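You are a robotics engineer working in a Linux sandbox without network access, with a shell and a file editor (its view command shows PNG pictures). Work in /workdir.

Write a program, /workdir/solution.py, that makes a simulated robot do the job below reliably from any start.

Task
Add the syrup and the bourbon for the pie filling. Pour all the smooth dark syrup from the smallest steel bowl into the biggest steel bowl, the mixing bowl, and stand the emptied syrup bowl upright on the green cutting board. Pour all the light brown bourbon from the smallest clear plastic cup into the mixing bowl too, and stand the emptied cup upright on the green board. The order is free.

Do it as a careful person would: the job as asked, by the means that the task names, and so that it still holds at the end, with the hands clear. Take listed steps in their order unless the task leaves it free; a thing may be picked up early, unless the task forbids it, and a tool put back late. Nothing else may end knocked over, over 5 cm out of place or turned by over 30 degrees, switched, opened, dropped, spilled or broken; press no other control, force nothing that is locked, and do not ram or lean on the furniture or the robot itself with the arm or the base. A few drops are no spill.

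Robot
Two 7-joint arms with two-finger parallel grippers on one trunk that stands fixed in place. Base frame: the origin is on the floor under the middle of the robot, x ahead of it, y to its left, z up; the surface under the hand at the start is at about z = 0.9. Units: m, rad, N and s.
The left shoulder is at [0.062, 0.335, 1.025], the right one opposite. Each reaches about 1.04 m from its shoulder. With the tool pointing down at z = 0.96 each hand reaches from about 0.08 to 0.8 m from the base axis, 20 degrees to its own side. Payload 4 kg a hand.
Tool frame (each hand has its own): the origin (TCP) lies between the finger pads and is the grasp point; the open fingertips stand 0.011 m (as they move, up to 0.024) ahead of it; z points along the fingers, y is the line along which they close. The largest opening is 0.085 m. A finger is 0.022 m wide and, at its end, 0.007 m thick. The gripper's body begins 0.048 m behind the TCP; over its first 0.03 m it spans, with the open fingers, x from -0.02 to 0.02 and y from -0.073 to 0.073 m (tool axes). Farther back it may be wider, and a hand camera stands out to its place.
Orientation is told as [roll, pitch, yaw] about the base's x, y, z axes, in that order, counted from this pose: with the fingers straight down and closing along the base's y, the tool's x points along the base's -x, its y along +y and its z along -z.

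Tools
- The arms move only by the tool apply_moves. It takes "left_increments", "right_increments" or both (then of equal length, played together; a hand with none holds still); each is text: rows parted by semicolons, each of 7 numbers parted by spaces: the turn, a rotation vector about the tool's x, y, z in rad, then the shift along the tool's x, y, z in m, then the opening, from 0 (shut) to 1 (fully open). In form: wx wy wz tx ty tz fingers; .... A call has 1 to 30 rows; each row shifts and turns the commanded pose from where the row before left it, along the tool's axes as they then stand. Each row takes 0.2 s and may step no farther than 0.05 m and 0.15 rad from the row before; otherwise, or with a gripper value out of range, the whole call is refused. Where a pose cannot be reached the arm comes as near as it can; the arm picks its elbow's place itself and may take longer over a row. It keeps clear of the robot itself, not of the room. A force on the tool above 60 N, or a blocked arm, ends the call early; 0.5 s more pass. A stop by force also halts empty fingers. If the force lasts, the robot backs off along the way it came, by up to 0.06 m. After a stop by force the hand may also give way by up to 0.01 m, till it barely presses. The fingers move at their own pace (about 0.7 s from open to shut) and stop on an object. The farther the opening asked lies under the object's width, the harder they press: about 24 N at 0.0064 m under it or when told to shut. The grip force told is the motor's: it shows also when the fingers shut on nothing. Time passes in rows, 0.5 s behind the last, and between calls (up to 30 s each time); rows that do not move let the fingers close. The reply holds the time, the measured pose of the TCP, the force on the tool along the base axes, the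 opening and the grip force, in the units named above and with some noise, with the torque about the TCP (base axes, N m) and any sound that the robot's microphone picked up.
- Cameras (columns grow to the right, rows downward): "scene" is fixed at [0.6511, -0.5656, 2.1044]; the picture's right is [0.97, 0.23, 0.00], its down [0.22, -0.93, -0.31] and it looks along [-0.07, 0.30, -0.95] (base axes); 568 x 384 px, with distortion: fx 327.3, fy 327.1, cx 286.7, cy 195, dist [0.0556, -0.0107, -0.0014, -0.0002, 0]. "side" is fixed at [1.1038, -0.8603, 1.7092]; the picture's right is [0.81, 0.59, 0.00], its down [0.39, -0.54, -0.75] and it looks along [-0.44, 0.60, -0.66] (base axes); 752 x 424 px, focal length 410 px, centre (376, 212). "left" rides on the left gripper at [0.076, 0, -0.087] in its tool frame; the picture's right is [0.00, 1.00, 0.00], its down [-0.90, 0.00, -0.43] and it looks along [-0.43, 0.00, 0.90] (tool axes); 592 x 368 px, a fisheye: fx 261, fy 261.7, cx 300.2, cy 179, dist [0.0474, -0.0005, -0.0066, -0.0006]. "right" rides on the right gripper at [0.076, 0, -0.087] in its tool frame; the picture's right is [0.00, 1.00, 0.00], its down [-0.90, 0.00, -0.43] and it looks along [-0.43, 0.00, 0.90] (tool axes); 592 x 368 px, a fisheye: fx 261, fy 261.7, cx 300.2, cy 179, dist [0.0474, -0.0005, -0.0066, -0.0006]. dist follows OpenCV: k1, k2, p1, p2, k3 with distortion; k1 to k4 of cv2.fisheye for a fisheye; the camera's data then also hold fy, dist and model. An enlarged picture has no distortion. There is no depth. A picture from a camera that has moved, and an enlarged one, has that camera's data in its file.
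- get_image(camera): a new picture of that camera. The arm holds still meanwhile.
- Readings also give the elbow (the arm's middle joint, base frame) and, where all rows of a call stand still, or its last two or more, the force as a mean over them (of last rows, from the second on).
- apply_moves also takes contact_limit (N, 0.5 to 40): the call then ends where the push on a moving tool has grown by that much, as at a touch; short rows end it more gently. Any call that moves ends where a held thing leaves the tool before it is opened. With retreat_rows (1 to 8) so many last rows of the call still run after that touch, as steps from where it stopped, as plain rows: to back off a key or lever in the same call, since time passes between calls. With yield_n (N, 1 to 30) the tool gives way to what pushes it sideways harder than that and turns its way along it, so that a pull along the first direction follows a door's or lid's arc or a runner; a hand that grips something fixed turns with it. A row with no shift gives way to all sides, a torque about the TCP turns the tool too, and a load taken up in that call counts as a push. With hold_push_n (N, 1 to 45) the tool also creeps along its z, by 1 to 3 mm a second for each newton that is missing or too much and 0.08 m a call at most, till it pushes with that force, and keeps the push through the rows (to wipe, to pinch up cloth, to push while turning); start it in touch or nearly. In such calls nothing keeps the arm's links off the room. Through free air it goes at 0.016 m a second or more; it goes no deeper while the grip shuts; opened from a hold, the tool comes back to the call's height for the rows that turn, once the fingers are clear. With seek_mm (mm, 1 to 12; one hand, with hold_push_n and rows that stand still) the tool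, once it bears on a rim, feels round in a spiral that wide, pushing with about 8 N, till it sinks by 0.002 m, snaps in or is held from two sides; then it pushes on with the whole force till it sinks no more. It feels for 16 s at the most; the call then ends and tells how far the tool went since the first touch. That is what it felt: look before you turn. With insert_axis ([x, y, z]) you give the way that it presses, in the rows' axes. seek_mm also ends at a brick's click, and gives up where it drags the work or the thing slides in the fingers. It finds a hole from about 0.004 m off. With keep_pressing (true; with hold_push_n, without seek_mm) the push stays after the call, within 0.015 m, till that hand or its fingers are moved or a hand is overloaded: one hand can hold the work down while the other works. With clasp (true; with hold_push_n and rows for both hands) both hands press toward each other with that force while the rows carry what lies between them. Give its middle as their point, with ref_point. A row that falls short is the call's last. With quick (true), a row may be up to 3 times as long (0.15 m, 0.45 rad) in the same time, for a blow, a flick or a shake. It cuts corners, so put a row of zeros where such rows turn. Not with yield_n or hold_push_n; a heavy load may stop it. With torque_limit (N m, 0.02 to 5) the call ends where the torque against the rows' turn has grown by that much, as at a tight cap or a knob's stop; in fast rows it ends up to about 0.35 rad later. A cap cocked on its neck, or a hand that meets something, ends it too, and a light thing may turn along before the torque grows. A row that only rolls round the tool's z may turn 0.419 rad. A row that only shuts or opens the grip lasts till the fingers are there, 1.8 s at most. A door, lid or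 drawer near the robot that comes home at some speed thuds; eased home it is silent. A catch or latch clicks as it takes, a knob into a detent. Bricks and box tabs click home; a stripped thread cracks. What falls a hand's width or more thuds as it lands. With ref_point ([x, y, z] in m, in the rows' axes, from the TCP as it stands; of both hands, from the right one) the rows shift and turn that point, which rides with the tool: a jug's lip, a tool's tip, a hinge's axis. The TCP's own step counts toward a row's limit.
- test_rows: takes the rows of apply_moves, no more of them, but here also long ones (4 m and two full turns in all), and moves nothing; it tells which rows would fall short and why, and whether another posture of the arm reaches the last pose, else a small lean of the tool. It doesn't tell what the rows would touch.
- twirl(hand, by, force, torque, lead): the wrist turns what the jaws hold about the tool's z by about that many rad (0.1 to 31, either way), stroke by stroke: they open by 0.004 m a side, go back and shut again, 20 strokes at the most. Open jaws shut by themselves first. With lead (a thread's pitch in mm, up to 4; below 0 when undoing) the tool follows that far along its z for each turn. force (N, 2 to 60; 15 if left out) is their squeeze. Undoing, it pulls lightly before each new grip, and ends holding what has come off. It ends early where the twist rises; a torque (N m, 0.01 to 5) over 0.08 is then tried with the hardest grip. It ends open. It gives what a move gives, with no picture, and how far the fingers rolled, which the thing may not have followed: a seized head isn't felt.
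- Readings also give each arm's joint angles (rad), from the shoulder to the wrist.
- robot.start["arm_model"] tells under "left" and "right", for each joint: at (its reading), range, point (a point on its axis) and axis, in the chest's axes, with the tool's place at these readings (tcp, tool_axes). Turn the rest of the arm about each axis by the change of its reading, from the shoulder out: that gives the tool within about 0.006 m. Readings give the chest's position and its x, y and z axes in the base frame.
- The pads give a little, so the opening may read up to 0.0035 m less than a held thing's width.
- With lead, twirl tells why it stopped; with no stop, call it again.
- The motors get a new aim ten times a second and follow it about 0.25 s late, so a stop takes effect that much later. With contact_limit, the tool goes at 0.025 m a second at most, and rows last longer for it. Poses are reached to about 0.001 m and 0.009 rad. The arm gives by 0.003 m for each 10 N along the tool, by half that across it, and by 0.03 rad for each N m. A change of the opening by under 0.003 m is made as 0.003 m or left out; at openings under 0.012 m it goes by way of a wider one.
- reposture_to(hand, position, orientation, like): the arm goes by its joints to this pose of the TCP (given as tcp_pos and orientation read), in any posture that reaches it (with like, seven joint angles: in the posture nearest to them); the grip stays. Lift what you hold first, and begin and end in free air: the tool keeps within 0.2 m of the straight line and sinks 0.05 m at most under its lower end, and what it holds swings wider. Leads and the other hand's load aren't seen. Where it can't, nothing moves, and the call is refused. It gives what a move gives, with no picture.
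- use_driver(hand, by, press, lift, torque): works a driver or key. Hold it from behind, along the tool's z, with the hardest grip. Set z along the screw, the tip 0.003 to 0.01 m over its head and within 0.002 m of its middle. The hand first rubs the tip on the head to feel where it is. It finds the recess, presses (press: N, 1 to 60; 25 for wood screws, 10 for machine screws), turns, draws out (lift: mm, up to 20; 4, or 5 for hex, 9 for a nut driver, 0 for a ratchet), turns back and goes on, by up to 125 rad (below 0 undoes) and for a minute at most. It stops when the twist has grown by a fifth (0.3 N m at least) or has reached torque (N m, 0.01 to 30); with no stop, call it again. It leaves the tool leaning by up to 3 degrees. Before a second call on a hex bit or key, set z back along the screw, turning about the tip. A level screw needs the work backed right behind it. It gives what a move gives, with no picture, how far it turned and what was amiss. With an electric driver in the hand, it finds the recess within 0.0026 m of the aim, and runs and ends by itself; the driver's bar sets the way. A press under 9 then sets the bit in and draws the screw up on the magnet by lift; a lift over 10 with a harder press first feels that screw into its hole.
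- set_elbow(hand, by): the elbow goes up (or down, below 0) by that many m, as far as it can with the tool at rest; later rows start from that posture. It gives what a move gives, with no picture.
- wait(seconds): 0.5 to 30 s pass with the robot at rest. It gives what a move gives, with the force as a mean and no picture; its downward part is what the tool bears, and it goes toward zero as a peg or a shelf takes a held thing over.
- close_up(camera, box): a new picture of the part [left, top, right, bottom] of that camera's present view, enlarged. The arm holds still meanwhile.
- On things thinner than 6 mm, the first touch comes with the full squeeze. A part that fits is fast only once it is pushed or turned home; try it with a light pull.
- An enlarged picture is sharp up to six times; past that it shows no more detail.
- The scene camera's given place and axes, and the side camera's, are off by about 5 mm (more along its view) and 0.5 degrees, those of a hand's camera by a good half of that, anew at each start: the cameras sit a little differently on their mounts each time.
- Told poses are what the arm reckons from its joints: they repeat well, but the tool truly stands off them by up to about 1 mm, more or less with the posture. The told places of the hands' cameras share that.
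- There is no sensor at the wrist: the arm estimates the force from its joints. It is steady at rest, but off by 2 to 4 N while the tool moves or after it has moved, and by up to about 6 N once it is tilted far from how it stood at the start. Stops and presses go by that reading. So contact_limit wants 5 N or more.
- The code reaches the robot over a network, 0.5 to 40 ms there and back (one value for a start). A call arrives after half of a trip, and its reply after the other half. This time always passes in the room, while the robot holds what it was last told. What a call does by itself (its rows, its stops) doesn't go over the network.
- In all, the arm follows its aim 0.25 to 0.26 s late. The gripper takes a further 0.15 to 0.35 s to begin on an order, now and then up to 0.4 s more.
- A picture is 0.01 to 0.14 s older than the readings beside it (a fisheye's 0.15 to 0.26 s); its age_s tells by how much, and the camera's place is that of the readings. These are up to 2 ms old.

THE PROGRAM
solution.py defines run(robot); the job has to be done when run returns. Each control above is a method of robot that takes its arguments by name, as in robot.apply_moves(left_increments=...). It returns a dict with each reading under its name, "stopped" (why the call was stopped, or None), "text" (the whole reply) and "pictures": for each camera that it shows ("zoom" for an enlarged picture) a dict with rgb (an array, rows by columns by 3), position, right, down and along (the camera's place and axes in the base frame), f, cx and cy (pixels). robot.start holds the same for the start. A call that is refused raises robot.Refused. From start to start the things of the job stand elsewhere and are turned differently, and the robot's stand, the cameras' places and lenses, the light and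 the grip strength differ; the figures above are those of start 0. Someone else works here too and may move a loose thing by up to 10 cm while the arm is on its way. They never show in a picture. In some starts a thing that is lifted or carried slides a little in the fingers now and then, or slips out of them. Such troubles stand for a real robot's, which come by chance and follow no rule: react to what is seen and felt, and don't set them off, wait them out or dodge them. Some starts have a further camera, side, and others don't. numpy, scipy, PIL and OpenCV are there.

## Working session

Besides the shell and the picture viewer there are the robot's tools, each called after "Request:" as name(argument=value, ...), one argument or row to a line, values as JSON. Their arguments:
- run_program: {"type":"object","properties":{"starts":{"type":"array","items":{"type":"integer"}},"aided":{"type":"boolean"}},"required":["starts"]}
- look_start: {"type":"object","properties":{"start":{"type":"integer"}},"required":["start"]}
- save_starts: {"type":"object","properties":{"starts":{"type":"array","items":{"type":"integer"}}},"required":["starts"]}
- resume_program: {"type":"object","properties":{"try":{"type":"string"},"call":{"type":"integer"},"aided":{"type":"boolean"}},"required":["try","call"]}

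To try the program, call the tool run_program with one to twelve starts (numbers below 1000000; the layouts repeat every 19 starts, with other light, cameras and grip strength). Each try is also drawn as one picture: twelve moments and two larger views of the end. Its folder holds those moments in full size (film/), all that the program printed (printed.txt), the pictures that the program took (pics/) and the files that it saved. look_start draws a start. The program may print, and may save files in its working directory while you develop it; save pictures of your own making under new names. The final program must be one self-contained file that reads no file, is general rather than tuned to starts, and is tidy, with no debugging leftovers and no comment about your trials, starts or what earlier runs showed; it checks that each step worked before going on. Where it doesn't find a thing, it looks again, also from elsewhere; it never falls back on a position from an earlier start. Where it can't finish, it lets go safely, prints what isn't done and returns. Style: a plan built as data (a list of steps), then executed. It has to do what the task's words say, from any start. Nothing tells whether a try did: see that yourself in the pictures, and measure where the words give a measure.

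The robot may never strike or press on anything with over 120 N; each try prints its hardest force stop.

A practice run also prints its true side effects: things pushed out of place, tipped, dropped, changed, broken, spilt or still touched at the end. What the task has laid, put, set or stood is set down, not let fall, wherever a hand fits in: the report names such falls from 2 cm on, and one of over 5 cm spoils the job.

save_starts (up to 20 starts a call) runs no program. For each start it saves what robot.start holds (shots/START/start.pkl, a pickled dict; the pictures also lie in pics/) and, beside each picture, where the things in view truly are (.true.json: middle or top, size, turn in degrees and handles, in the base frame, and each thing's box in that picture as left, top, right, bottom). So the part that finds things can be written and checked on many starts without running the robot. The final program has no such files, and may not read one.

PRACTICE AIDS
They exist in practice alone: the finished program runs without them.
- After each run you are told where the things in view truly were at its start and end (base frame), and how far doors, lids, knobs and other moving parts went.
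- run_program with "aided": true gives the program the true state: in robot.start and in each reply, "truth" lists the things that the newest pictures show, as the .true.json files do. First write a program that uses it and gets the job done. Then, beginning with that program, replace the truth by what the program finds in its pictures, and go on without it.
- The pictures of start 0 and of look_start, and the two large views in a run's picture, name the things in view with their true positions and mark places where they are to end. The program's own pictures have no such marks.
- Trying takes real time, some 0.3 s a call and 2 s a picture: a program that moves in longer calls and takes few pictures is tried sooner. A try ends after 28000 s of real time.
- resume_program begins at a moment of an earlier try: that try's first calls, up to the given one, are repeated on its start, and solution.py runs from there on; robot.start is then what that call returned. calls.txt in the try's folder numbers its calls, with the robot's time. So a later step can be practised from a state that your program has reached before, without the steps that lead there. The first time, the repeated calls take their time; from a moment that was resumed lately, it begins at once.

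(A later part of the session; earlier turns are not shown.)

View /workdir/dev/m0.png

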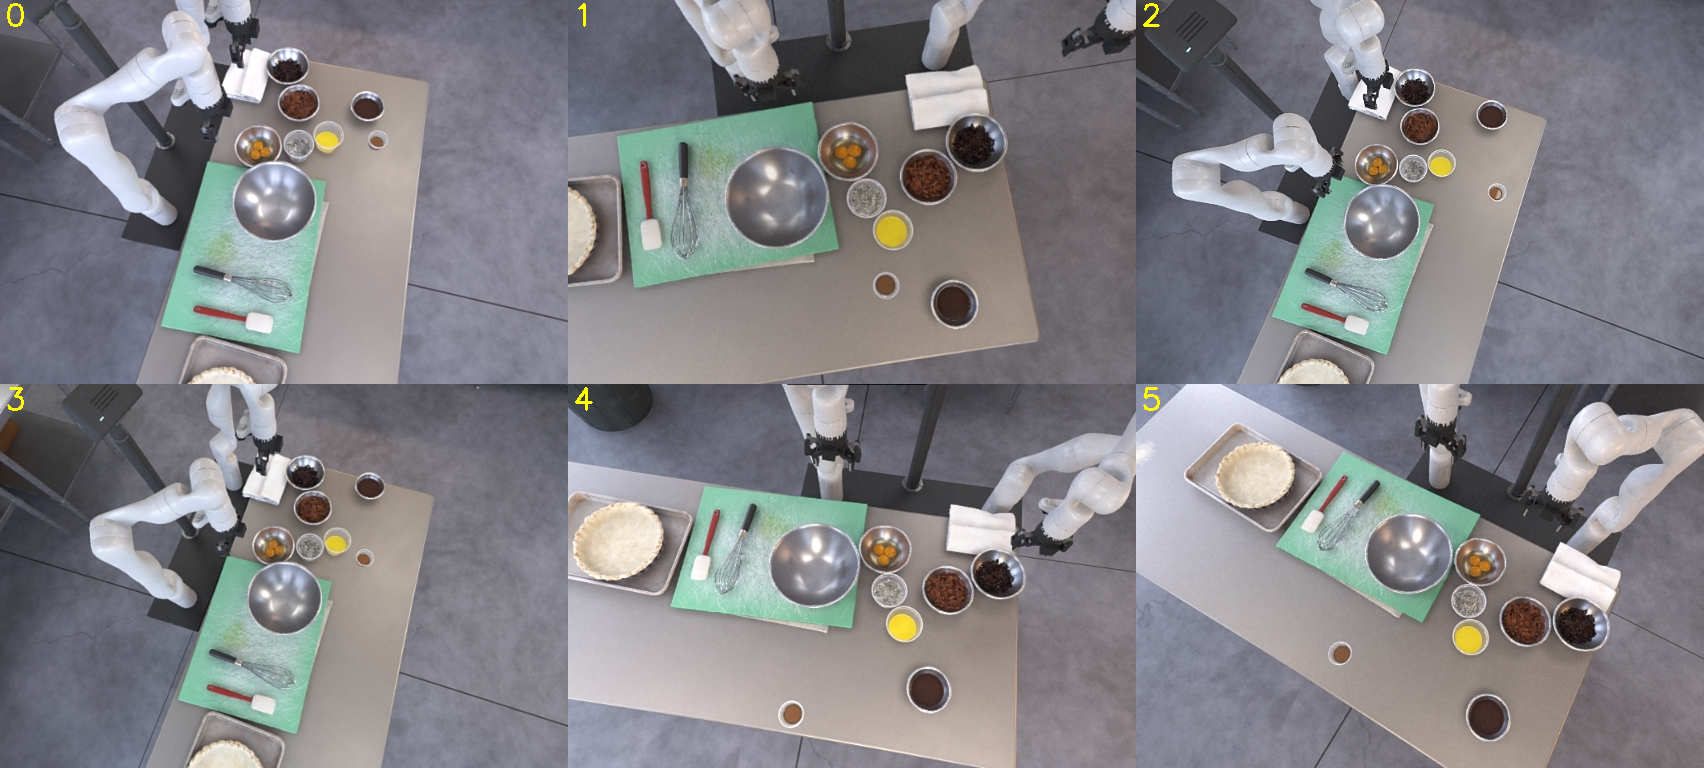

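View /workdir/dev/m1.png

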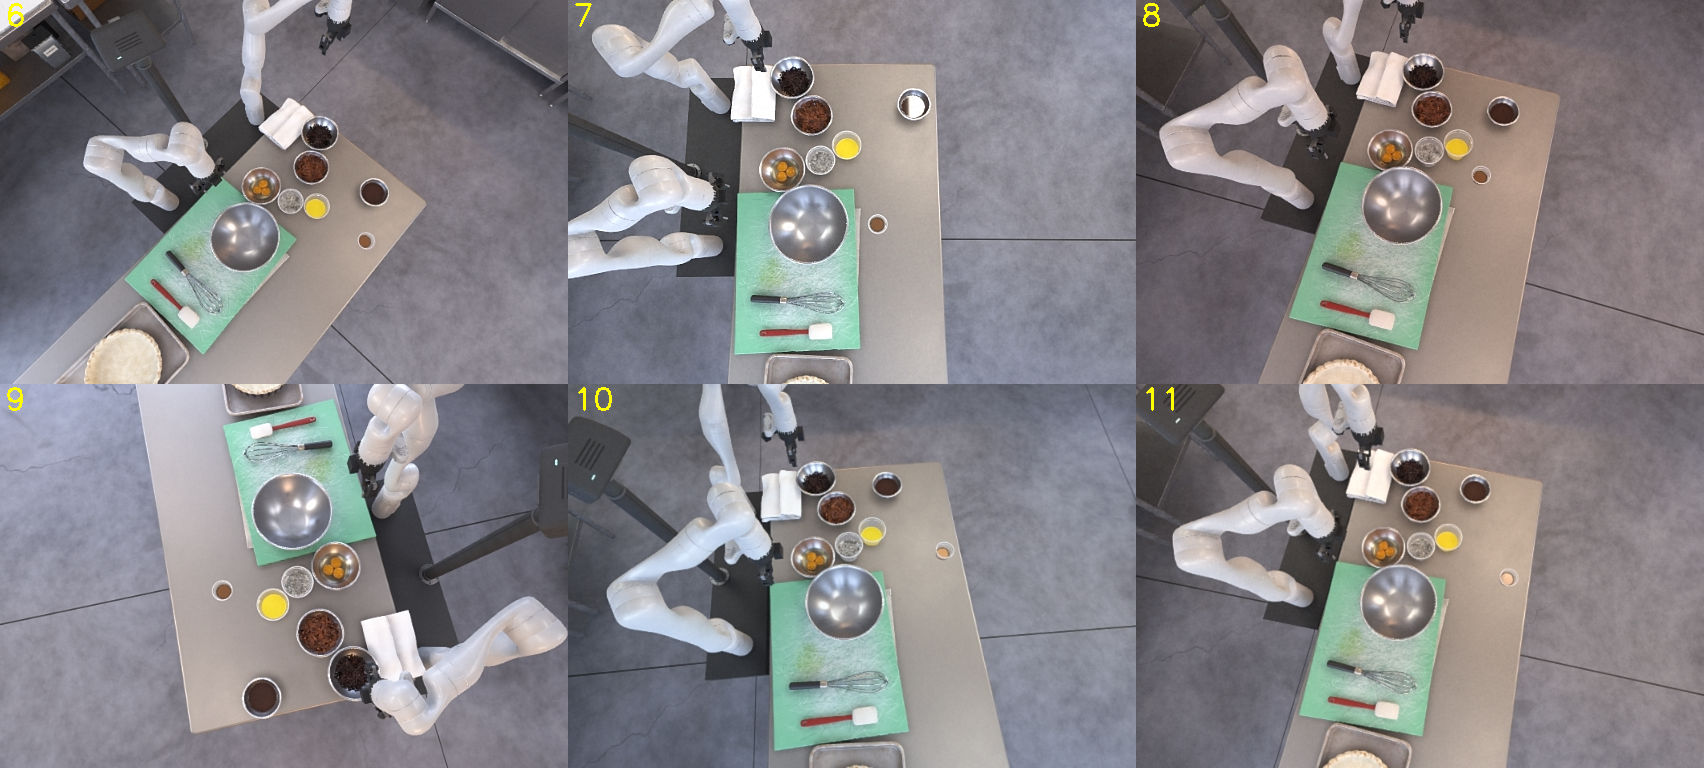

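View /workdir/dev/m2.png

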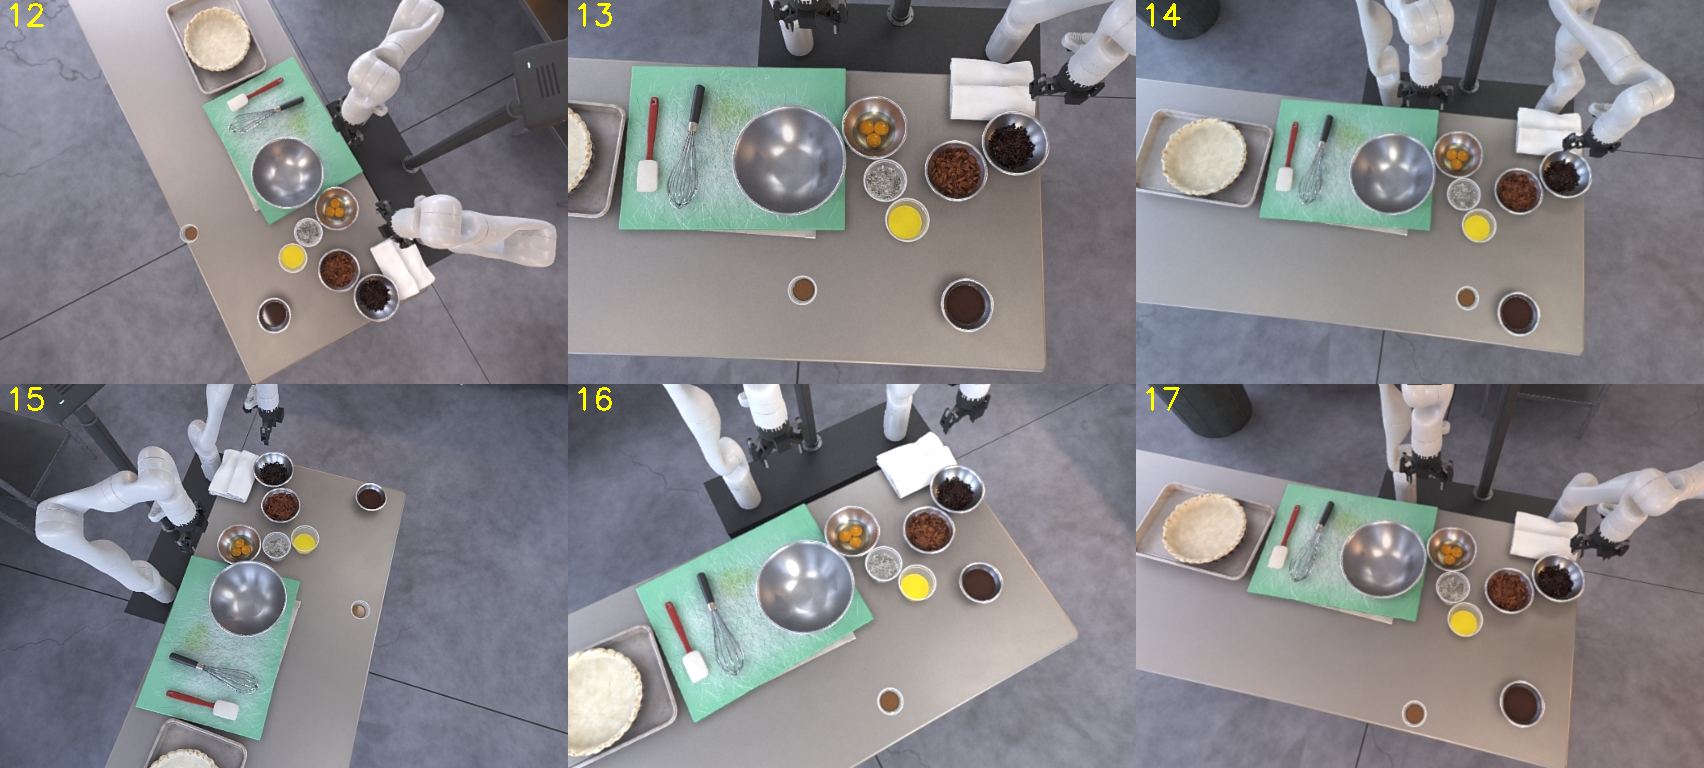

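```bash
cd /workdir; cat > solution.py <<'E'
import os, sys, numpy as np
def run(robot):
    print(os.getcwd(), sys.version, os.listdir('.'), os.path.exists('/workdir/dev'))
    print([m for m in dir(robot) if not m.startswith('_')])
    print(robot.start.keys())
    print(robot.start.get('truth'))
    r = robot.close_up(camera='side', box=[465,140,545,225])
    print(r['text']); print({k:(v if k!='rgb' else v.shape) for k,v in r['pictures']['zoom'].items()})
    r = robot.close_up(camera='scene', box=[335,80,405,160])
    print({k:(v if k!='rgb' else v.shape) for k,v in r['pictures']['zoom'].items()})
    r = robot.close_up(camera='side', box=[250,0,420,110])
    r = robot.close_up(camera='scene', box=[150,130,350,360])
    r = robot.close_up(camera='left', box=[260,260,390,330])
    print({k:(v if k!='rgb' else v.shape) for k,v in r['pictures']['zoom'].items()})
    r = robot.test_rows(left_increments='0 0 0 -0.6 0 0.1 1')
    print(r)
    r = robot.apply_moves(left_increments='0 0 0 -0.04 0 0 1;0 0 0 -0.04 0 0 1')
    print(r['text']); print(r.keys(), r['pictures'].keys())
    r = robot.get_image(camera='left')
    print(r['text']); print(r.keys(), r['pictures'].keys())
    r = robot.wait(seconds=1)
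    print(r['text']); print(r.keys(), r['pictures'].keys())
E
```

```text
(no output)
```

Request:
run_program(
  starts=[0],
  aided=true,
)

```text
start 0: the program ran to its end; ended at 3 s after 9 calls; force stops 0; side effects: none; picture: runs/002_start0/film.png
truly, at the start (base frame, m): syrup bowl middle [0.793, 0.238, 0.924], turned -93.0 degrees; mixing bowl middle [0.525, -0.248, 0.969], turned 90.0 degrees; green cutting board top [0.467, -0.414, 0.914], turned 90.0 degrees; portion cup middle [0.855, 0.101, 0.923], turned 119.0 degrees; egg bowl middle [0.408, -0.03, 0.929], turned 90.0 degrees; egg yolk middle [0.396, -0.05, 0.909]; egg yolk middle [0.397, -0.009, 0.909]; egg yolk middle [0.432, -0.03, 0.909]; pecan bowl middle [0.52, 0.195, 0.926], turned 90.0 degrees; side towel middle [0.275, 0.301, 0.919], its own corners [[0.189, 0.183, 0.932], [0.227, 0.198, 0.925], [0.308, 0.196, 0.932], [0.302, 0.191, 0.927]], 15% lying open; sugar cup middle [0.56, 0.002, 0.938], turned 90.0 degrees; chocolate chip bowl middle [0.438, 0.354, 0.929], turned 90.0 degrees
truly, at the end (base frame, m): syrup bowl middle [0.793, 0.238, 0.924], turned -93.0 degrees; mixing bowl middle [0.525, -0.248, 0.969], turned 90.0 degrees; green cutting board top [0.467, -0.414, 0.914], turned 90.0 degrees; portion cup middle [0.855, 0.101, 0.923], turned 119.0 degrees; egg bowl middle [0.408, -0.03, 0.929], turned 90.0 degrees; egg yolk middle [0.396, -0.05, 0.909]; pecan bowl middle [0.52, 0.195, 0.926], turned 90.0 degrees; egg yolk middle [0.397, -0.009, 0.909]; egg yolk middle [0.432, -0.03, 0.909]; sugar cup middle [0.56, 0.002, 0.938], turned 90.0 degrees; side towel middle [0.275, 0.301, 0.919], its own corners [[0.189, 0.183, 0.932], [0.227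, 0.198, 0.925], [0.308, 0.196, 0.932], [0.302, 0.191, 0.927]], 15% lying open; chocolate chip bowl middle [0.438, 0.354, 0.929], turned 90.0 degrees; butter cup middle [0.663, 0.063, 0.938], turned 90.0 degrees
267, -0.131, 0.81, 0.038, 2.051, 2.538]
left_elbow: [0.1599, 0.2819, 1.4309]
left hand out of reach, approached as far as the arm can: row 1 (row 1: joint 6 at its end (1 is at the shoulder); short by 0.011 m and 0.017 rad)
right_tcp_pos: [0.35, -0.1383, 1.272]
right_orientation: [0.002, 0.0, -0.002]
right_ft_force: [-0.1, 0.3, 0.2]
right_moment: [-0.1, 0.04, 0.02]
right_grip_width: 0.0853
right_grip_force: 0.1
right_joint angles: [0.501, 0.162, -0.108, 0.944, 0.019, 2.035, 2.541]
right_elbow: [0.1217, -0.302, 1.4399]
left joints allow a turn about the tool's z of: [0.524, -5.585]
chest position: [0.0002, 0.0002, 1.0246]
chest axes: [[1.0, 0.0, 0.0], [0.0, 1.0, 0.0], [0.0, 0.0, 1.0]]
dict_keys(['stopped', 'text', 't', 'left_tcp_pos', 'left_orientation', 'left_ft_force', 'left_moment', 'left_grip_width', 'left_grip_force', 'left_joint angles', 'left_elbow', 'left hand out of reach, approached as far as the arm can', 'right_tcp_pos', 'right_orientation', 'right_ft_force', 'right_moment', 'right_grip_width', 'right_grip_force', 'right_joint angles', 'right_elbow', "left joints allow a turn about the tool's z of", 'chest position', 'chest axes', 'truth', 'pictures']) dict_keys([])
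taken
dict_keys(['stopped', 'text', 'taken', 'truth', 'pictures']) dict_keys(['left'])
t: 2.7
left_tcp_pos: [0.3869, 0.1173, 1.2714]
left_orientation: [-0.009, -0.014, 0.0]
left_ft_force: [-1.4, 0.3, -1.2]
left_mean force: [-1.46, 0.34, -1.18]
left_moment: [-0.1, -0.07, -0.01]
left_grip_width: 0.0853
left_grip_force: 0.0
left_joint angles: [0.496, 0.265, -0.131, 0.81, 0.038, 2.051, 2.538]
left_elbow: [0.1589, 0.283, 1.4311]
right_tcp_pos: [0.35, -0.1383, 1.272]
right_orientation: [0.002, 0.0, -0.002]
right_ft_force: [-0.1, 0.3, 0.0]
right_mean force: [-0.09, 0.48, 0.03]
right_moment: [-0.08, 0.05, 0.03]
right_grip_width: 0.0853
right_grip_force: 0.0
right_joint angles: [0.501, 0.162, -0.108, 0.944, 0.019, 2.035, 2.541]
right_elbow: [0.1217, -0.302, 1.4399]
chest position: [0.0002, 0.0002, 1.0246]
chest axes: [[1.0, 0.0, 0.0], [0.0, 1.0, 0.0], [0.0, 0.0, 1.0]]
dict_keys(['stopped', 'text', 't', 'left_tcp_pos', 'left_orientation', 'left_ft_force', 'left_mean force', 'left_moment', 'left_grip_width', 'left_grip_force', 'left_joint angles', 'left_elbow', 'right_tcp_pos', 'right_orientation', 'right_ft_force', 'right_mean force', 'right_moment', 'right_grip_width', 'right_grip_force', 'right_joint angles', 'right_elbow', 'chest position', 'chest axes', 'truth', 'pictures']) dict_keys([])
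```

```bash
cd /workdir; ls -R runs/002_start0 | head -50; head -c 5000 runs/002_start0/printed.txt | cut -c1-900; cat runs/002_start0/calls.txt
```

```text
runs/002_start0:
calls.txt
film
film.png
pics
printed.txt
solution.py

runs/002_start0/film:
00_0s.png
01_0s.png
02_0s.png
03_0s.png
04_0s.png
05_0s.png
06_3s.png
07_3s.png
08_3s.png
09_3s.png
10_3s.png
11_3s.png

runs/002_start0/pics:
000_left.json
000_left.png
000_right.json
000_right.png
000_scene.json
000_scene.png
000_side.json
000_side.png
001_zoom.json
001_zoom.png
002_zoom.json
002_zoom.png
003_zoom.json
003_zoom.png
004_zoom.json
004_zoom.png
005_zoom.json
005_zoom.png
008_left.json
008_left.png
/workdir/runs/002_start0 3.13.15 (main, Aug  5 2026, 12:25:43) [GCC 15.3.0] ['.link', 'solution.py', 'printed.txt', 'pics'] True
['Refused', 'start']
dict_keys(['stopped', 'text', 't', 'left_tcp_pos', 'left_orientation', 'left_ft_force', 'left_moment', 'left_grip_width', 'left_grip_force', 'left_joint angles', 'left_elbow', 'right_tcp_pos', 'right_orientation', 'right_ft_force', 'right_moment', 'right_grip_width', 'right_grip_force', 'right_joint angles', 'right_elbow', 'chest position', 'chest axes', 'truth', 'pictures', 'arm_model'])
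[{'name': 'syrup bowl', 'centre': [0.793, 0.238, 0.924], 'size': [0.125, 0.125, 0.049], 'yaw': -93.0, 'tilt': 0, 'foot_top_z': [0.9, 0.949]}, {'name': 'mixing bowl', 'centre': [0.525, -0.248, 0.969], 'size': [0.281, 0.281, 0.109], 'yaw': 90.0, 'tilt': 0, 'foot_top_z': [0.914, 1.024]}, {'name': 'green cutting board', 'top': [0.467, -0.414, 0.914], 'size': [0.56, 0.42], 'yaw': 90.0}, {'name': 'portion cup', 'centre': [0.855, 0.101, 0.923], 'size': [0.07, 0.068, 0.046], 'yaw': 119.0, 'tilt': 0, 'foot_top_z': [0.9, 0.946]}, {'name': 'egg bowl', 'centre': [0.408, -0.03, 0.929], 'size': [0.171, 0.171, 0.057], 'yaw': 90.0, 'tilt': 0, 'foot_top_z': [0.9, 0.957]}, {'name': 'egg yolk', 'centre': [0.396, -0.05, 0.909], 'corners': [[0.377, -0.039, 0.908], [0.385, -0.069, 0.908], [0.414, -0.061, 0.909], [0.407, -0.032, 0.91]], 'top_z': 0.918}, {'name': 'egg yolk', 'centre': [0.397, -0.009, 0.909], 'c
4.99 times; it has an f, cx and cy of its own
{'position': array([ 1.1038, -0.8603,  1.7092]), 'right': array([0.8092, 0.5875, 0.    ]), 'down': array([ 0.3904, -0.5378, -0.7472]), 'along': array([-0.439 ,  0.6047, -0.6646]), 'f': 2047.9, 'cx': -267.5, 'cy': 359.2, 'age_s': 0.03, 'rgb': (424, 752, 3)}
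{'position': array([ 0.6511, -0.5656,  2.1044]), 'right': array([0.9736, 0.2281, 0.    ]), 'down': array([ 0.2169, -0.9259, -0.3091]), 'along': array([-0.0705,  0.301 , -0.951 ]), 'f': 1579.5, 'cx': -114.8, 'cy': 550.2, 'age_s': 0.041, 'rgb': (383, 568, 3)}
{'position': array([0.2829, 0.1167, 1.357 ]), 'right': array([ 5.e-04,  1.e+00, -2.e-03]), 'down': array([9.017e-01, 4.000e-04, 4.323e-01]), 'along': array([ 0.4323, -0.002 , -0.9017]), 'f': 1041.9, 'cx': 178.9, 'cy': -216.9, 'age_s': 0.248, 'rgb': (592, 592, 3)}
{'stopped': None, 'text': 'left hand would fall short: row 1 (row 1: joint 6 at its end (1 is at the shoulder); short by 0.55 m and 0.0 rad; no clear posture reaches the last pose from here)', 'left hand would fall short': 'row 1 (row 1: joint 6 at its end (1 is at the shoulder); short by 0.55 m and 0.0 rad; no clear posture reaches the last pose from here)', 'truth': [{'name': 'syrup bowl', 'centre': [0.793, 0.238, 0.924], 'size': [0.125, 0.125, 0.049], 'yaw': -93.0, 'tilt': 0, 'foot_top_z': [0.9, 0.949]}, {'name': 'mixing bowl', 'centre': [0.525, -0.248, 0.969], 'size': [0.281, 0.281, 0.109], 'yaw': 90.0, 'tilt': 0, 'foot_top_z': [0.914, 1.024]}, {'name': 'green cutting board', 'top': [0.467, -0.414, 0.914], 'size': [0.56, 0.42], 'yaw': 90.0}, {'name': 'portion cup', 'centre': [0.855, 0.101, 0.923], 'size': [0.07, 0.068, 0.046], 'yaw': 119.0, 'tilt': 0, 'foot_top_z': [0.9, 0.946]}, {'n
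1 0.1 s close_up
2 0.1 s close_up
3 0.1 s close_up
4 0.1 s close_up
5 0.1 s close_up
6 0.1 s test_rows
7 1.2 s apply_moves
8 1.2 s get_image
9 2.7 s wait
```

```bash
cd /workdir; cat > dev/grid.py <<'E'
import sys,cv2,numpy as np
# grid.py out cols width files...
out,cols,w=sys.argv[1],int(sys.argv[2]),int(sys.argv[3])
ims=[]
for f in sys.argv[4:]:
    im=cv2.imread(f); im=cv2.resize(im,(w,int(im.shape[0]*w/im.shape[1])),interpolation=cv2.INTER_AREA if w<im.shape[1] else cv2.INTER_CUBIC)
    p=f.split('/'); cv2.putText(im,(p[-3] if len(p)>2 else '')+' '+p[-1][:-4],(3,14),0,0.45,(0,255,255),1); ims.append(im)
rows=[]
for i in range(0,len(ims),cols):
    r=ims[i:i+cols]; h=max(x.shape[0] for x in r)
    r=[np.pad(x,((0,h-x.shape[0]),(0,0),(0,0))) for x in r]
    r+= [np.zeros_like(r[0])]*(cols-len(r)); rows.append(np.hstack(r))
cv2.imwrite(out,np.vstack(rows))
E
python3 dev/grid.py dev/v.png 2 750 runs/002_start0/pics/00[1-4]_zoom.png
```

```text
(no output)
```

View /workdir/dev/v.png

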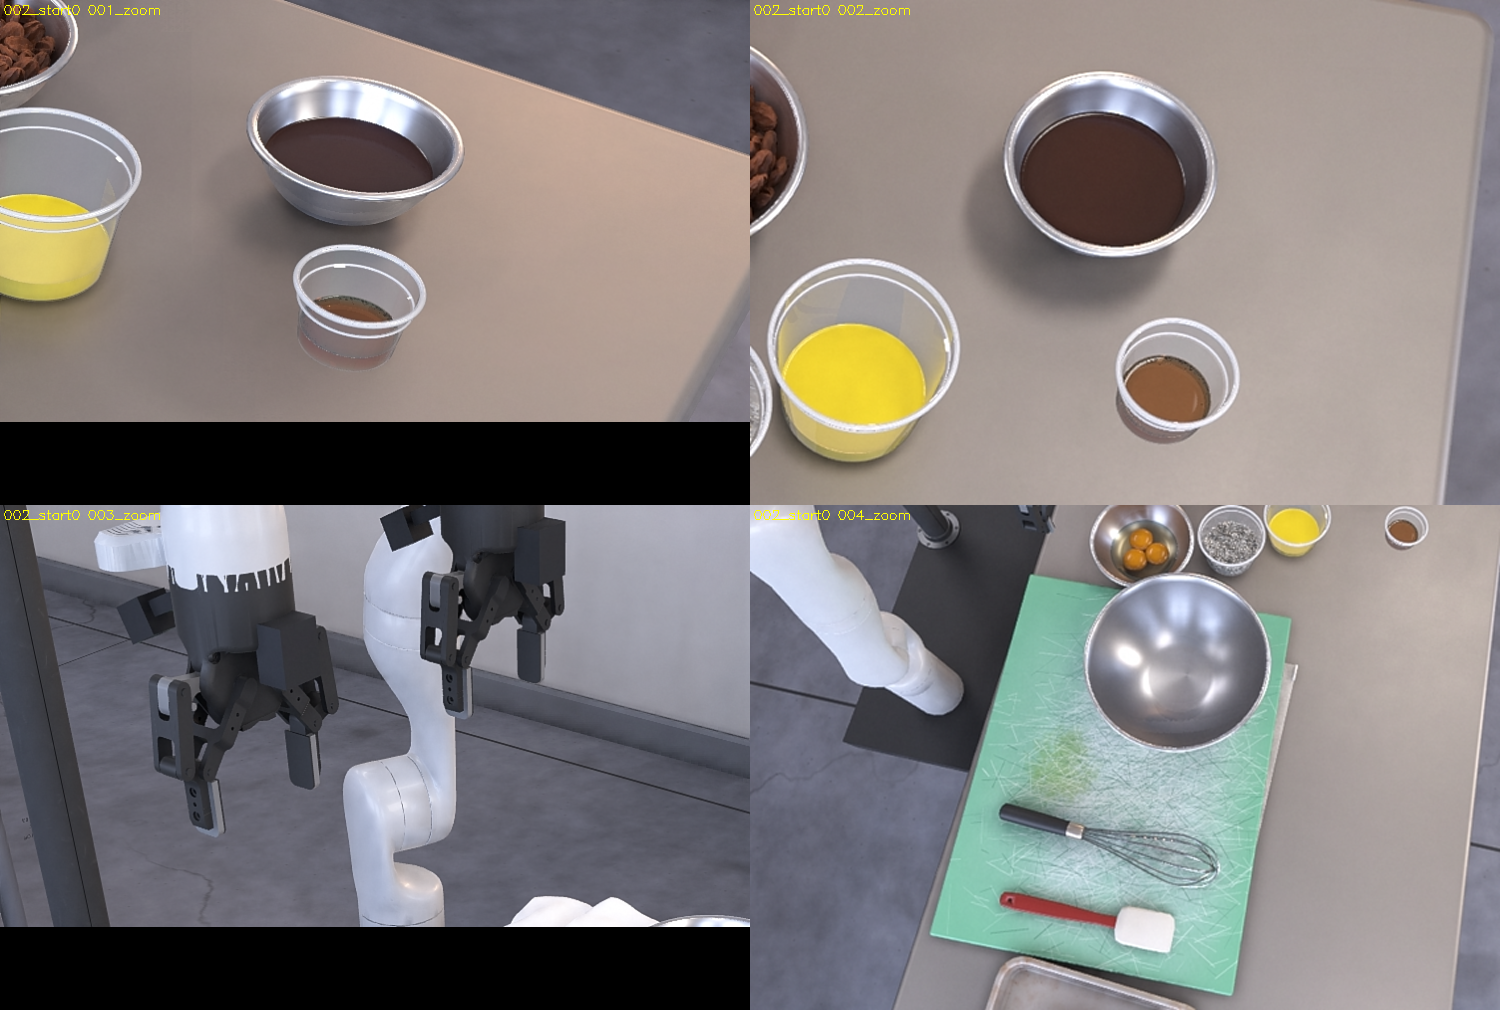

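```bash
cd /workdir; cat > dev/kin.py <<'E'
import numpy as np, cv2
from scipy.spatial.transform import Rotation as Rot
R0=np.diag([-1.,1,-1])
def rot(v): return cv2.Rodrigues(np.asarray(v,float))[0]
def rv(R): return Rot.from_matrix(R).as_rotvec()
def pose(R,p):
    T=np.eye(4);T[:3,:3]=R;T[:3,3]=p;return T
def inv(T): return pose(T[:3,:3].T,-T[:3,:3].T@T[:3,3])
def read_pose(r,h): return pose(Rot.from_euler('xyz',r[h+'_orientation']).as_matrix()@R0,r[h+'_tcp_pos'])
def rpy(T): return Rot.from_matrix(T[:3,:3]@R0).as_euler('xyz').tolist()
def tool(head,down,p,up=True):
    z=np.array([np.cos(head)*np.cos(down),np.sin(head)*np.cos(down),-np.sin(down)])
    y=np.array([np.sin(head),-np.cos(head),0])*(1 if up else -1)
    return pose(np.c_[np.cross(y,z),y,z],p)
class Arm:
    def __init__(s,start,h):
        m=start['arm_model'][h]; c=np.array(start['chest position'])
        s.at=np.array(m['at']); s.lo,s.hi=np.array(m['range']).T
        s.pt=np.array(m['point'])+c; s.ax=np.array(m['axis'],float); s.ax/=np.linalg.norm(s.ax,axis=1)[:,None]
        s.T0=pose(Rot.from_matrix(np.array(m['tool_axes']).T).as_matrix(),np.array(m['tcp'])+c)
    def fk(s,q):
        R=np.eye(3);t=np.zeros(3);P=np.empty((7,3));A=np.empty((7,3))
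        for i in range(7):
            P[i]=R@s.pt[i]+t;A[i]=R@s.ax[i]
            R=R@rot(s.ax[i]*(q[i]-s.at[i])); t=P[i]-R@s.pt[i]
        return pose(R,t)@s.T0,P,A
    def ik(s,T,q,n=60,null=0.0):
        q=np.array(q,float)
        for k in range(n):
            F,P,A=s.fk(q)
            e=np.r_[T[:3,3]-F[:3,3],0.3*cv2.Rodrigues(T[:3,:3]@F[:3,:3].T)[0].ravel()]
            if np.linalg.norm(e)<2e-4 and (null==0 or k>n-10): break
            J=np.r_[np.cross(A,F[:3,3]-P).T,0.3*A.T]
            Ji=J.T@np.linalg.inv(J@J.T+1e-4*np.eye(6))
            d=Ji@e
            if null and k<n-15:
                u=(2*q-s.lo-s.hi)/(s.hi-s.lo)
                d+=(np.eye(7)-Ji@J)@(-null*u**5)
            d*=min(1,0.4/max(1e-9,abs(d).max()))
            q=np.clip(q+d,s.lo+0.02,s.hi-0.02)
        return q,np.linalg.norm(e)
def lerp(A,B,t): return pose(A[:3,:3]@rot(rv(A[:3,:3].T@B[:3,:3])*t),A[:3,3]*(1-t)+B[:3,3]*t)
def line(A,B,ds=0.04,da=0.12):
    n=int(np.ceil(max(np.linalg.norm(B[:3,3]-A[:3,3])/ds,np.linalg.norm(rv(A[:3,:3].T@B[:3,:3]))/da,1)))
    return [lerp(A,B,(i+1)/n) for i in range(n)]
def rows(A,path,g):
    out=[]
    for B in path:
        D=inv(A)@B; out.append(' '.join('%.6f'%x for x in [*rv(D[:3,:3]),*D[:3,3],g])); A=B
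    return ';'.join(out)
class Bot:
    def __init__(s,robot):
        s.r=robot; s.s=robot.start; s.g={'left':1,'right':1}
        if 'arm_model' in robot.start: s.arm={h:Arm(robot.start,h) for h in s.g}
    def T(s,h): return read_pose(s.s,h)
    def q(s,h): return np.array(s.s[h+'_joint angles'])
    def rep(s,h,tag,goal=None):
        r=s.s; e=''
        if goal is not None:
            F=s.T(h); e='err mm %s mrad %s'%(np.round((F-goal)[:3,3]*1e3,1),np.round(rv(F[:3,:3]@goal[:3,:3].T)*1e3))
        print(tag,'t',r['t'],e,'q',np.round(s.q(h),2),'F',r[h+'_ft_force'],'M',r[h+'_moment'],'w',r[h+'_grip_width'],r[h+'_grip_force'],r['stopped'] or '',[ (k,v) for k,v in r.items() if 'reach' in k or 'sound' in k or 'heard' in k])
    def go(s,h,path,tag='',g=None,**k):
        if g is not None: s.g[h]=g
        for i in range(0,len(path),30):
            s.s=s.r.apply_moves(**{h+'_increments':rows(s.T(h),path[i:i+30],s.g[h])},**k)
            s.rep(h,tag,path[min(i+29,len(path)-1)])
            if s.s['stopped']: break
    def to(s,h,T,tag='',ds=0.04,da=0.12,**k): s.go(h,line(s.T(h),T,ds,da),tag,**k)
    def grip(s,h,g):
        s.g[h]=g; s.s=s.r.apply_moves(**{h+'_increments':'0 0 0 0 0 0 %.4f'%g}); s.rep(h,'grip')
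    def best(s,h,T):
        a=s.arm[h]; rng=np.random.default_rng(0); out=[]
        for k in range(25):
            q0=s.q(h).copy()
            if k: q0[4]=rng.uniform(-3,3);q0[5]=rng.uniform(-2,2);q0[6]=rng.uniform(-3,3)
            q,e=a.ik(T,q0,null=0.3)
            if e<1e-3:
                u=(2*q-a.lo-a.hi)/(a.hi-a.lo); out.append(((u**4).sum()-3*a.fk(q)[1][3,2],q))
        return min(out,key=lambda x:x[0])[1]
    def repost(s,h,T,tag='repost',like=None):
        q=s.best(h,T) if like is None else like
        s.s=s.r.reposture_to(hand=h,position=T[:3,3].tolist(),orientation=rpy(T),like=[float(x) for x in q]); print('like',np.round(q,2)); s.rep(h,tag,T)
        print('   fk err',np.round((s.arm[h].fk(s.q(h))[0]-s.T(h))[:3,3]*1e3,1))
    def truth(s,n,r=None):
        for t in (r or s.s)['truth']:
            if t['name']==n: return t
def project(c,P):
    d=np.asarray(P,float)-c['position']; X=d@c['right'];Y=d@c['down'];Z=d@c['along']
    m=c.get('model'); k=c.get('dist')
    if m=='fisheye':
        r=np.hypot(X,Y)+1e-12; t=np.arctan2(r,Z); td=t*(1+k[0]*t**2+k[1]*t**4+k[2]*t**6+k[3]*t**8); x=X/r*td;y=Y/r*td
    else:
        x=X/Z;y=Y/Z
        if m:
            r2=x*x+y*y; g=1+k[0]*r2+k[1]*r2**2+k[4]*r2**3
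            x,y=x*g+2*k[2]*x*y+k[3]*(r2+2*x*x),y*g+k[2]*(r2+2*y*y)+2*k[3]*x*y
    return np.stack([c['f']*x+c['cx'],c.get('fy',c['f'])*y+c['cy']],-1)
def box_of(c,p,r):
    P=np.array([[a,b,d] for a in(-r,r) for b in(-r,r) for d in(-r/2,r/2)])+p; u=project(c,P); H,W=c['rgb'].shape[:2]
    return [int(max(0,u[:,0].min())),int(max(0,u[:,1].min())),int(min(W,u[:,0].max())),int(min(H,u[:,1].max()))]
def loadpic(f):
    import json
    c={k:(np.array(v) if isinstance(v,list) else v) for k,v in json.load(open(f[:-4]+'.json')).items()}
    c['rgb']=cv2.imread(f)[...,::-1].copy(); return c
E
cat > solution.py <<'E'
import sys; sys.path.insert(0,'/workdir/dev')
from kin import *
def run(robot):
    b=Bot(robot); h='left'
    S=np.array(b.truth('syrup bowl')['centre']); C=np.array(b.truth('portion cup')['centre'])
    T=tool(0,np.radians(40),[0.62,0.24,1.12]); b.repost(h,T)
    robot.wait(seconds=0.5)
    c=robot.get_image(camera=h)['pictures'][h]
    robot.close_up(camera=h,box=box_of(c,S,0.07))
    T=tool(0.1,np.radians(25),[0.80,0.15,1.04]); b.to(h,T,'mv')
    c=robot.get_image(camera=h)['pictures'][h]
    robot.close_up(camera='side',box=[330,50,560,230])
    # low view with the camera under the hand
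    T=tool(-0.9,np.radians(15),[0.70,0.38,1.12],up=False); b.repost(h,T)
    T=tool(-0.9,np.radians(15),[0.72,0.36,1.075],up=False); b.to(h,T,'mv',contact_limit=8)
    c=robot.get_image(camera=h)['pictures'][h]
    robot.close_up(camera='side',box=[330,50,560,230])
    robot.close_up(camera=h,box=box_of(c,S,0.06))
    robot.close_up(camera=h,box=box_of(c,C,0.04))
    # the other hand sees this gripper
    b.repost('left',tool(0,np.radians(90),[0.55,0.12,1.15]))
    b.repost('right',tool(np.pi/2,0.0,[0.55,-0.22,1.20]))
    c=robot.get_image(camera='right')['pictures']['right']
    robot.close_up(camera='right',box=box_of(c,np.array([0.55,0.12,1.27]),0.17))
E
```

```text
(no output)
```

Request:
run_program(
  starts=[0],
  aided=true,
)

```text
start 0: the program ran to its end; ended at 32 s after 17 calls; force stops 0; side effects: none; picture: runs/003_start0/film.png
truly, at the start (base frame, m): syrup bowl middle [0.793, 0.238, 0.924], turned -93.0 degrees; mixing bowl middle [0.525, -0.248, 0.969], turned 90.0 degrees; green cutting board top [0.467, -0.414, 0.914], turned 90.0 degrees; portion cup middle [0.855, 0.101, 0.923], turned 119.0 degrees; egg bowl middle [0.408, -0.03, 0.929], turned 90.0 degrees; egg yolk middle [0.396, -0.05, 0.909]; egg yolk middle [0.397, -0.009, 0.909]; egg yolk middle [0.432, -0.03, 0.909]; pecan bowl middle [0.52, 0.195, 0.926], turned 90.0 degrees; side towel middle [0.275, 0.301, 0.919], its own corners [[0.189, 0.183, 0.932], [0.227, 0.198, 0.925], [0.308, 0.196, 0.932], [0.302, 0.191, 0.927]], 15% lying open; sugar cup middle [0.56, 0.002, 0.938], turned 90.0 degrees; chocolate chip bowl middle [0.438, 0.354, 0.929], turned 90.0 degrees
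truly, at the end (base frame, m): syrup bowl middle [0.793, 0.238, 0.924], turned -93.0 degrees; mixing bowl middle [0.525, -0.248, 0.969], turned 90.0 degrees; green cutting board top [0.467, -0.414, 0.914], turned 90.0 degrees; portion cup middle [0.855, 0.101, 0.923], turned 119.0 degrees; pecan bowl middle [0.52, 0.195, 0.926], turned 90.0 degrees; sugar cup middle [0.56, 0.002, 0.938], turned 90.0 degrees; butter cup middle [0.663, 0.063, 0.938], turned 90.0 degrees; egg bowl middle [0.408, -0.03, 0.929], turned 90.0 degrees; egg yolk middle [0.432, -0.03, 0.909]; egg yolk middle [0.397, -0.009, 0.909]; egg yolk middle [0.396, -0.05, 0.909]; chocolate chip bowl middle [0.438, 0.354, 0.929], turned 90.0 degrees; non-slip mat middle [0.514, -0.385, 0.901], turned 91.0 degrees; cutting board middle [0.467, -0.414, 0.908], turned 92.0 degrees; side towel middle [0.275, 0.301, 0.919], its own corners [[0.189, 0.183, 0.932], [0.227, 0.198, 0.925], [0.308, 0.196, 0.932], [0.302, 0.191, 0.927]], 15% lying open; balloon whisk middle [0.479, -0.533, 0.942], turned -2.0 degrees
like [ 0.27  0.11  0.    1.87  0.59  0.37 -0.74]
repost t 10.2 err mm [-0.5  0.   0.2] mrad [ 3.  2. -2.] q [ 0.28  0.11  0.01  1.86  0.59  0.38 -0.73] F [-1.1, 2.6, -1.6] M [-0.16, -0.07, -0.07] w 0.0853 0.1  []
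   fk err [ 0.3  0.1 -0.3]
mv t 13.0 err mm [0.4 0.  1.6] mrad [-5.  1.  1.] q [ 0.96  0.81  0.95  1.58  0.81 -0.06 -1.5 ] F [-0.1, 5.0, -0.9] M [-0.31, 0.14, -0.53] w 0.0853 0.1  []
like [-0.68  0.68 -0.21  1.41 -1.29  1.25 -1.11]
repost t 20.4 err mm [-0.6  0.  -0.2] mrad [-2. -2. -2.] q [-0.69  0.69 -0.22  1.41 -1.29  1.25 -1.11] F [1.6, 2.8, -0.6] M [-0.16, 0.12, -0.24] w 0.0853 0.0  []
   fk err [0.6 0.3 0. ]
mv t 23.0 err mm [ 0.4 -0.5 -0.4] mrad [2. 0. 4.] q [-0.64  0.76 -0.24  1.43 -1.32  1.17 -1.02] F [2.3, 5.2, -0.3] M [-0.31, 0.43, -0.5] w 0.0853 0.0  []
like [ 0.41  0.58  0.01  0.73 -0.    1.84 -0.4 ]
repost t 27.8 err mm [-0.1  0.2  0.4] mrad [-2.  5. -2.] q [ 0.39  0.58 -0.02  0.72  0.01  1.84 -0.4 ] F [0.4, -1.0, -1.1] M [0.03, 0.19, 0.13] w 0.0853 0.1  []
   fk err [ 0.2  0.2 -0.5]
solution.py:22: UserWarning: Gimbal lock detected. Setting third angle to zero since it is not possible to uniquely determine all angles.
  b.repost('right',tool(np.pi/2,0.0,[0.55,-0.22,1.20]))
like [-0.89  0.88 -1.    1.42 -0.87  1.41  1.9 ]
repost t 32.2 err mm [ 0.  -0.4  0.4] mrad [ 1. -1.  2.] q [-0.89  0.89 -1.    1.41 -0.87  1.4   1.9 ] F [-1.4, -0.3, -1.2] M [-0.04, 0.33, 0.07] w 0.0853 0.1  []
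   fk err [ 0.6  0.3 -0.7]
```

```bash
cd /workdir; ls runs/003_start0/pics/*.png; P=runs/003_start0/pics; python3 dev/grid.py dev/v.png 3 592 $P/003_left.png $P/006_left.png $P/010_left.png $P/012_zoom.png $P/013_zoom.png $P/017_zoom.png
```

```text
runs/003_start0/pics/000_left.png
runs/003_start0/pics/000_right.png
runs/003_start0/pics/000_scene.png
runs/003_start0/pics/000_side.png
runs/003_start0/pics/004_left.png
runs/003_start0/pics/005_zoom.png
runs/003_start0/pics/007_left.png
runs/003_start0/pics/008_zoom.png
runs/003_start0/pics/012_left.png
runs/003_start0/pics/013_zoom.png
runs/003_start0/pics/014_zoom.png
runs/003_start0/pics/015_zoom.png
runs/003_start0/pics/019_right.png
runs/003_start0/pics/020_zoom.png[ WARN:0@0.008] global loadsave.cpp:275 findDecoder imread_('runs/003_start0/pics/003_left.png'): can't open/read file: check file path/integrity
Traceback (most recent call last):
  File "/workdir/dev/grid.py", line 6, in <module>
    im=cv2.imread(f); im=cv2.resize(im,(w,int(im.shape[0]*w/im.shape[1])),interpolation=cv2.INTER_AREA if w<im.shape[1] else cv2.INTER_CUBIC)
                                              ^^^^^^^^
AttributeError: 'NoneType' object has no attribute 'shape'
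```

View /workdir/dev/v.png

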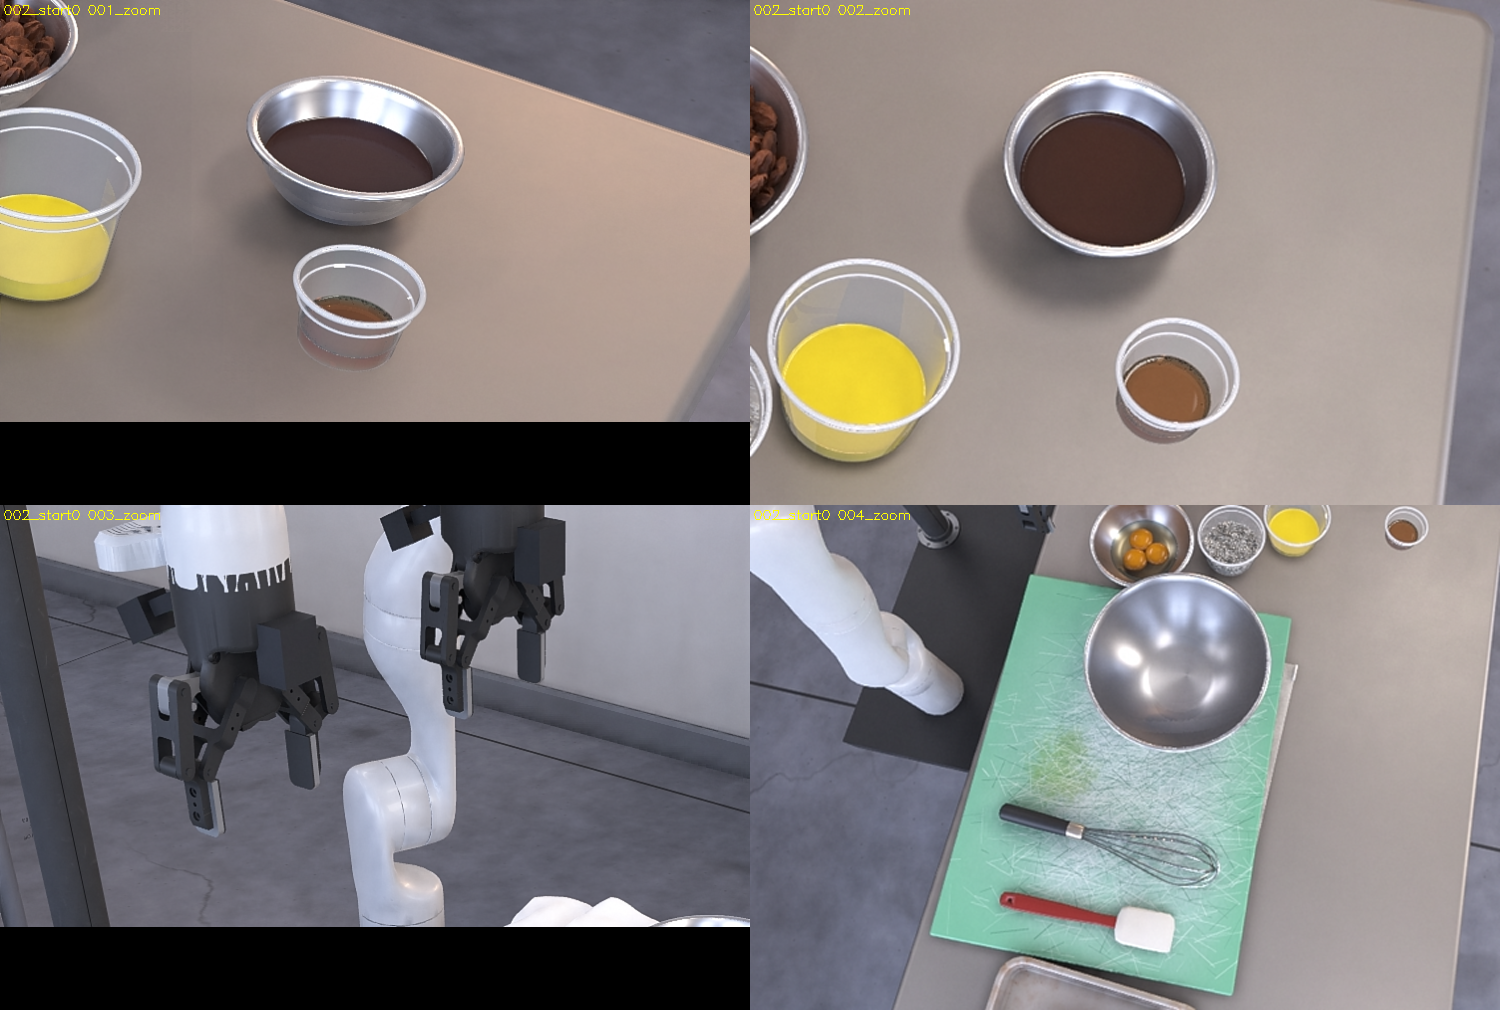

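```bash
cd /workdir; P=runs/003_start0/pics; python3 dev/grid.py dev/v.png 3 592 $P/004_left.png $P/007_left.png $P/012_left.png $P/014_zoom.png $P/015_zoom.png $P/020_zoom.png
```

```text
(no output)
```

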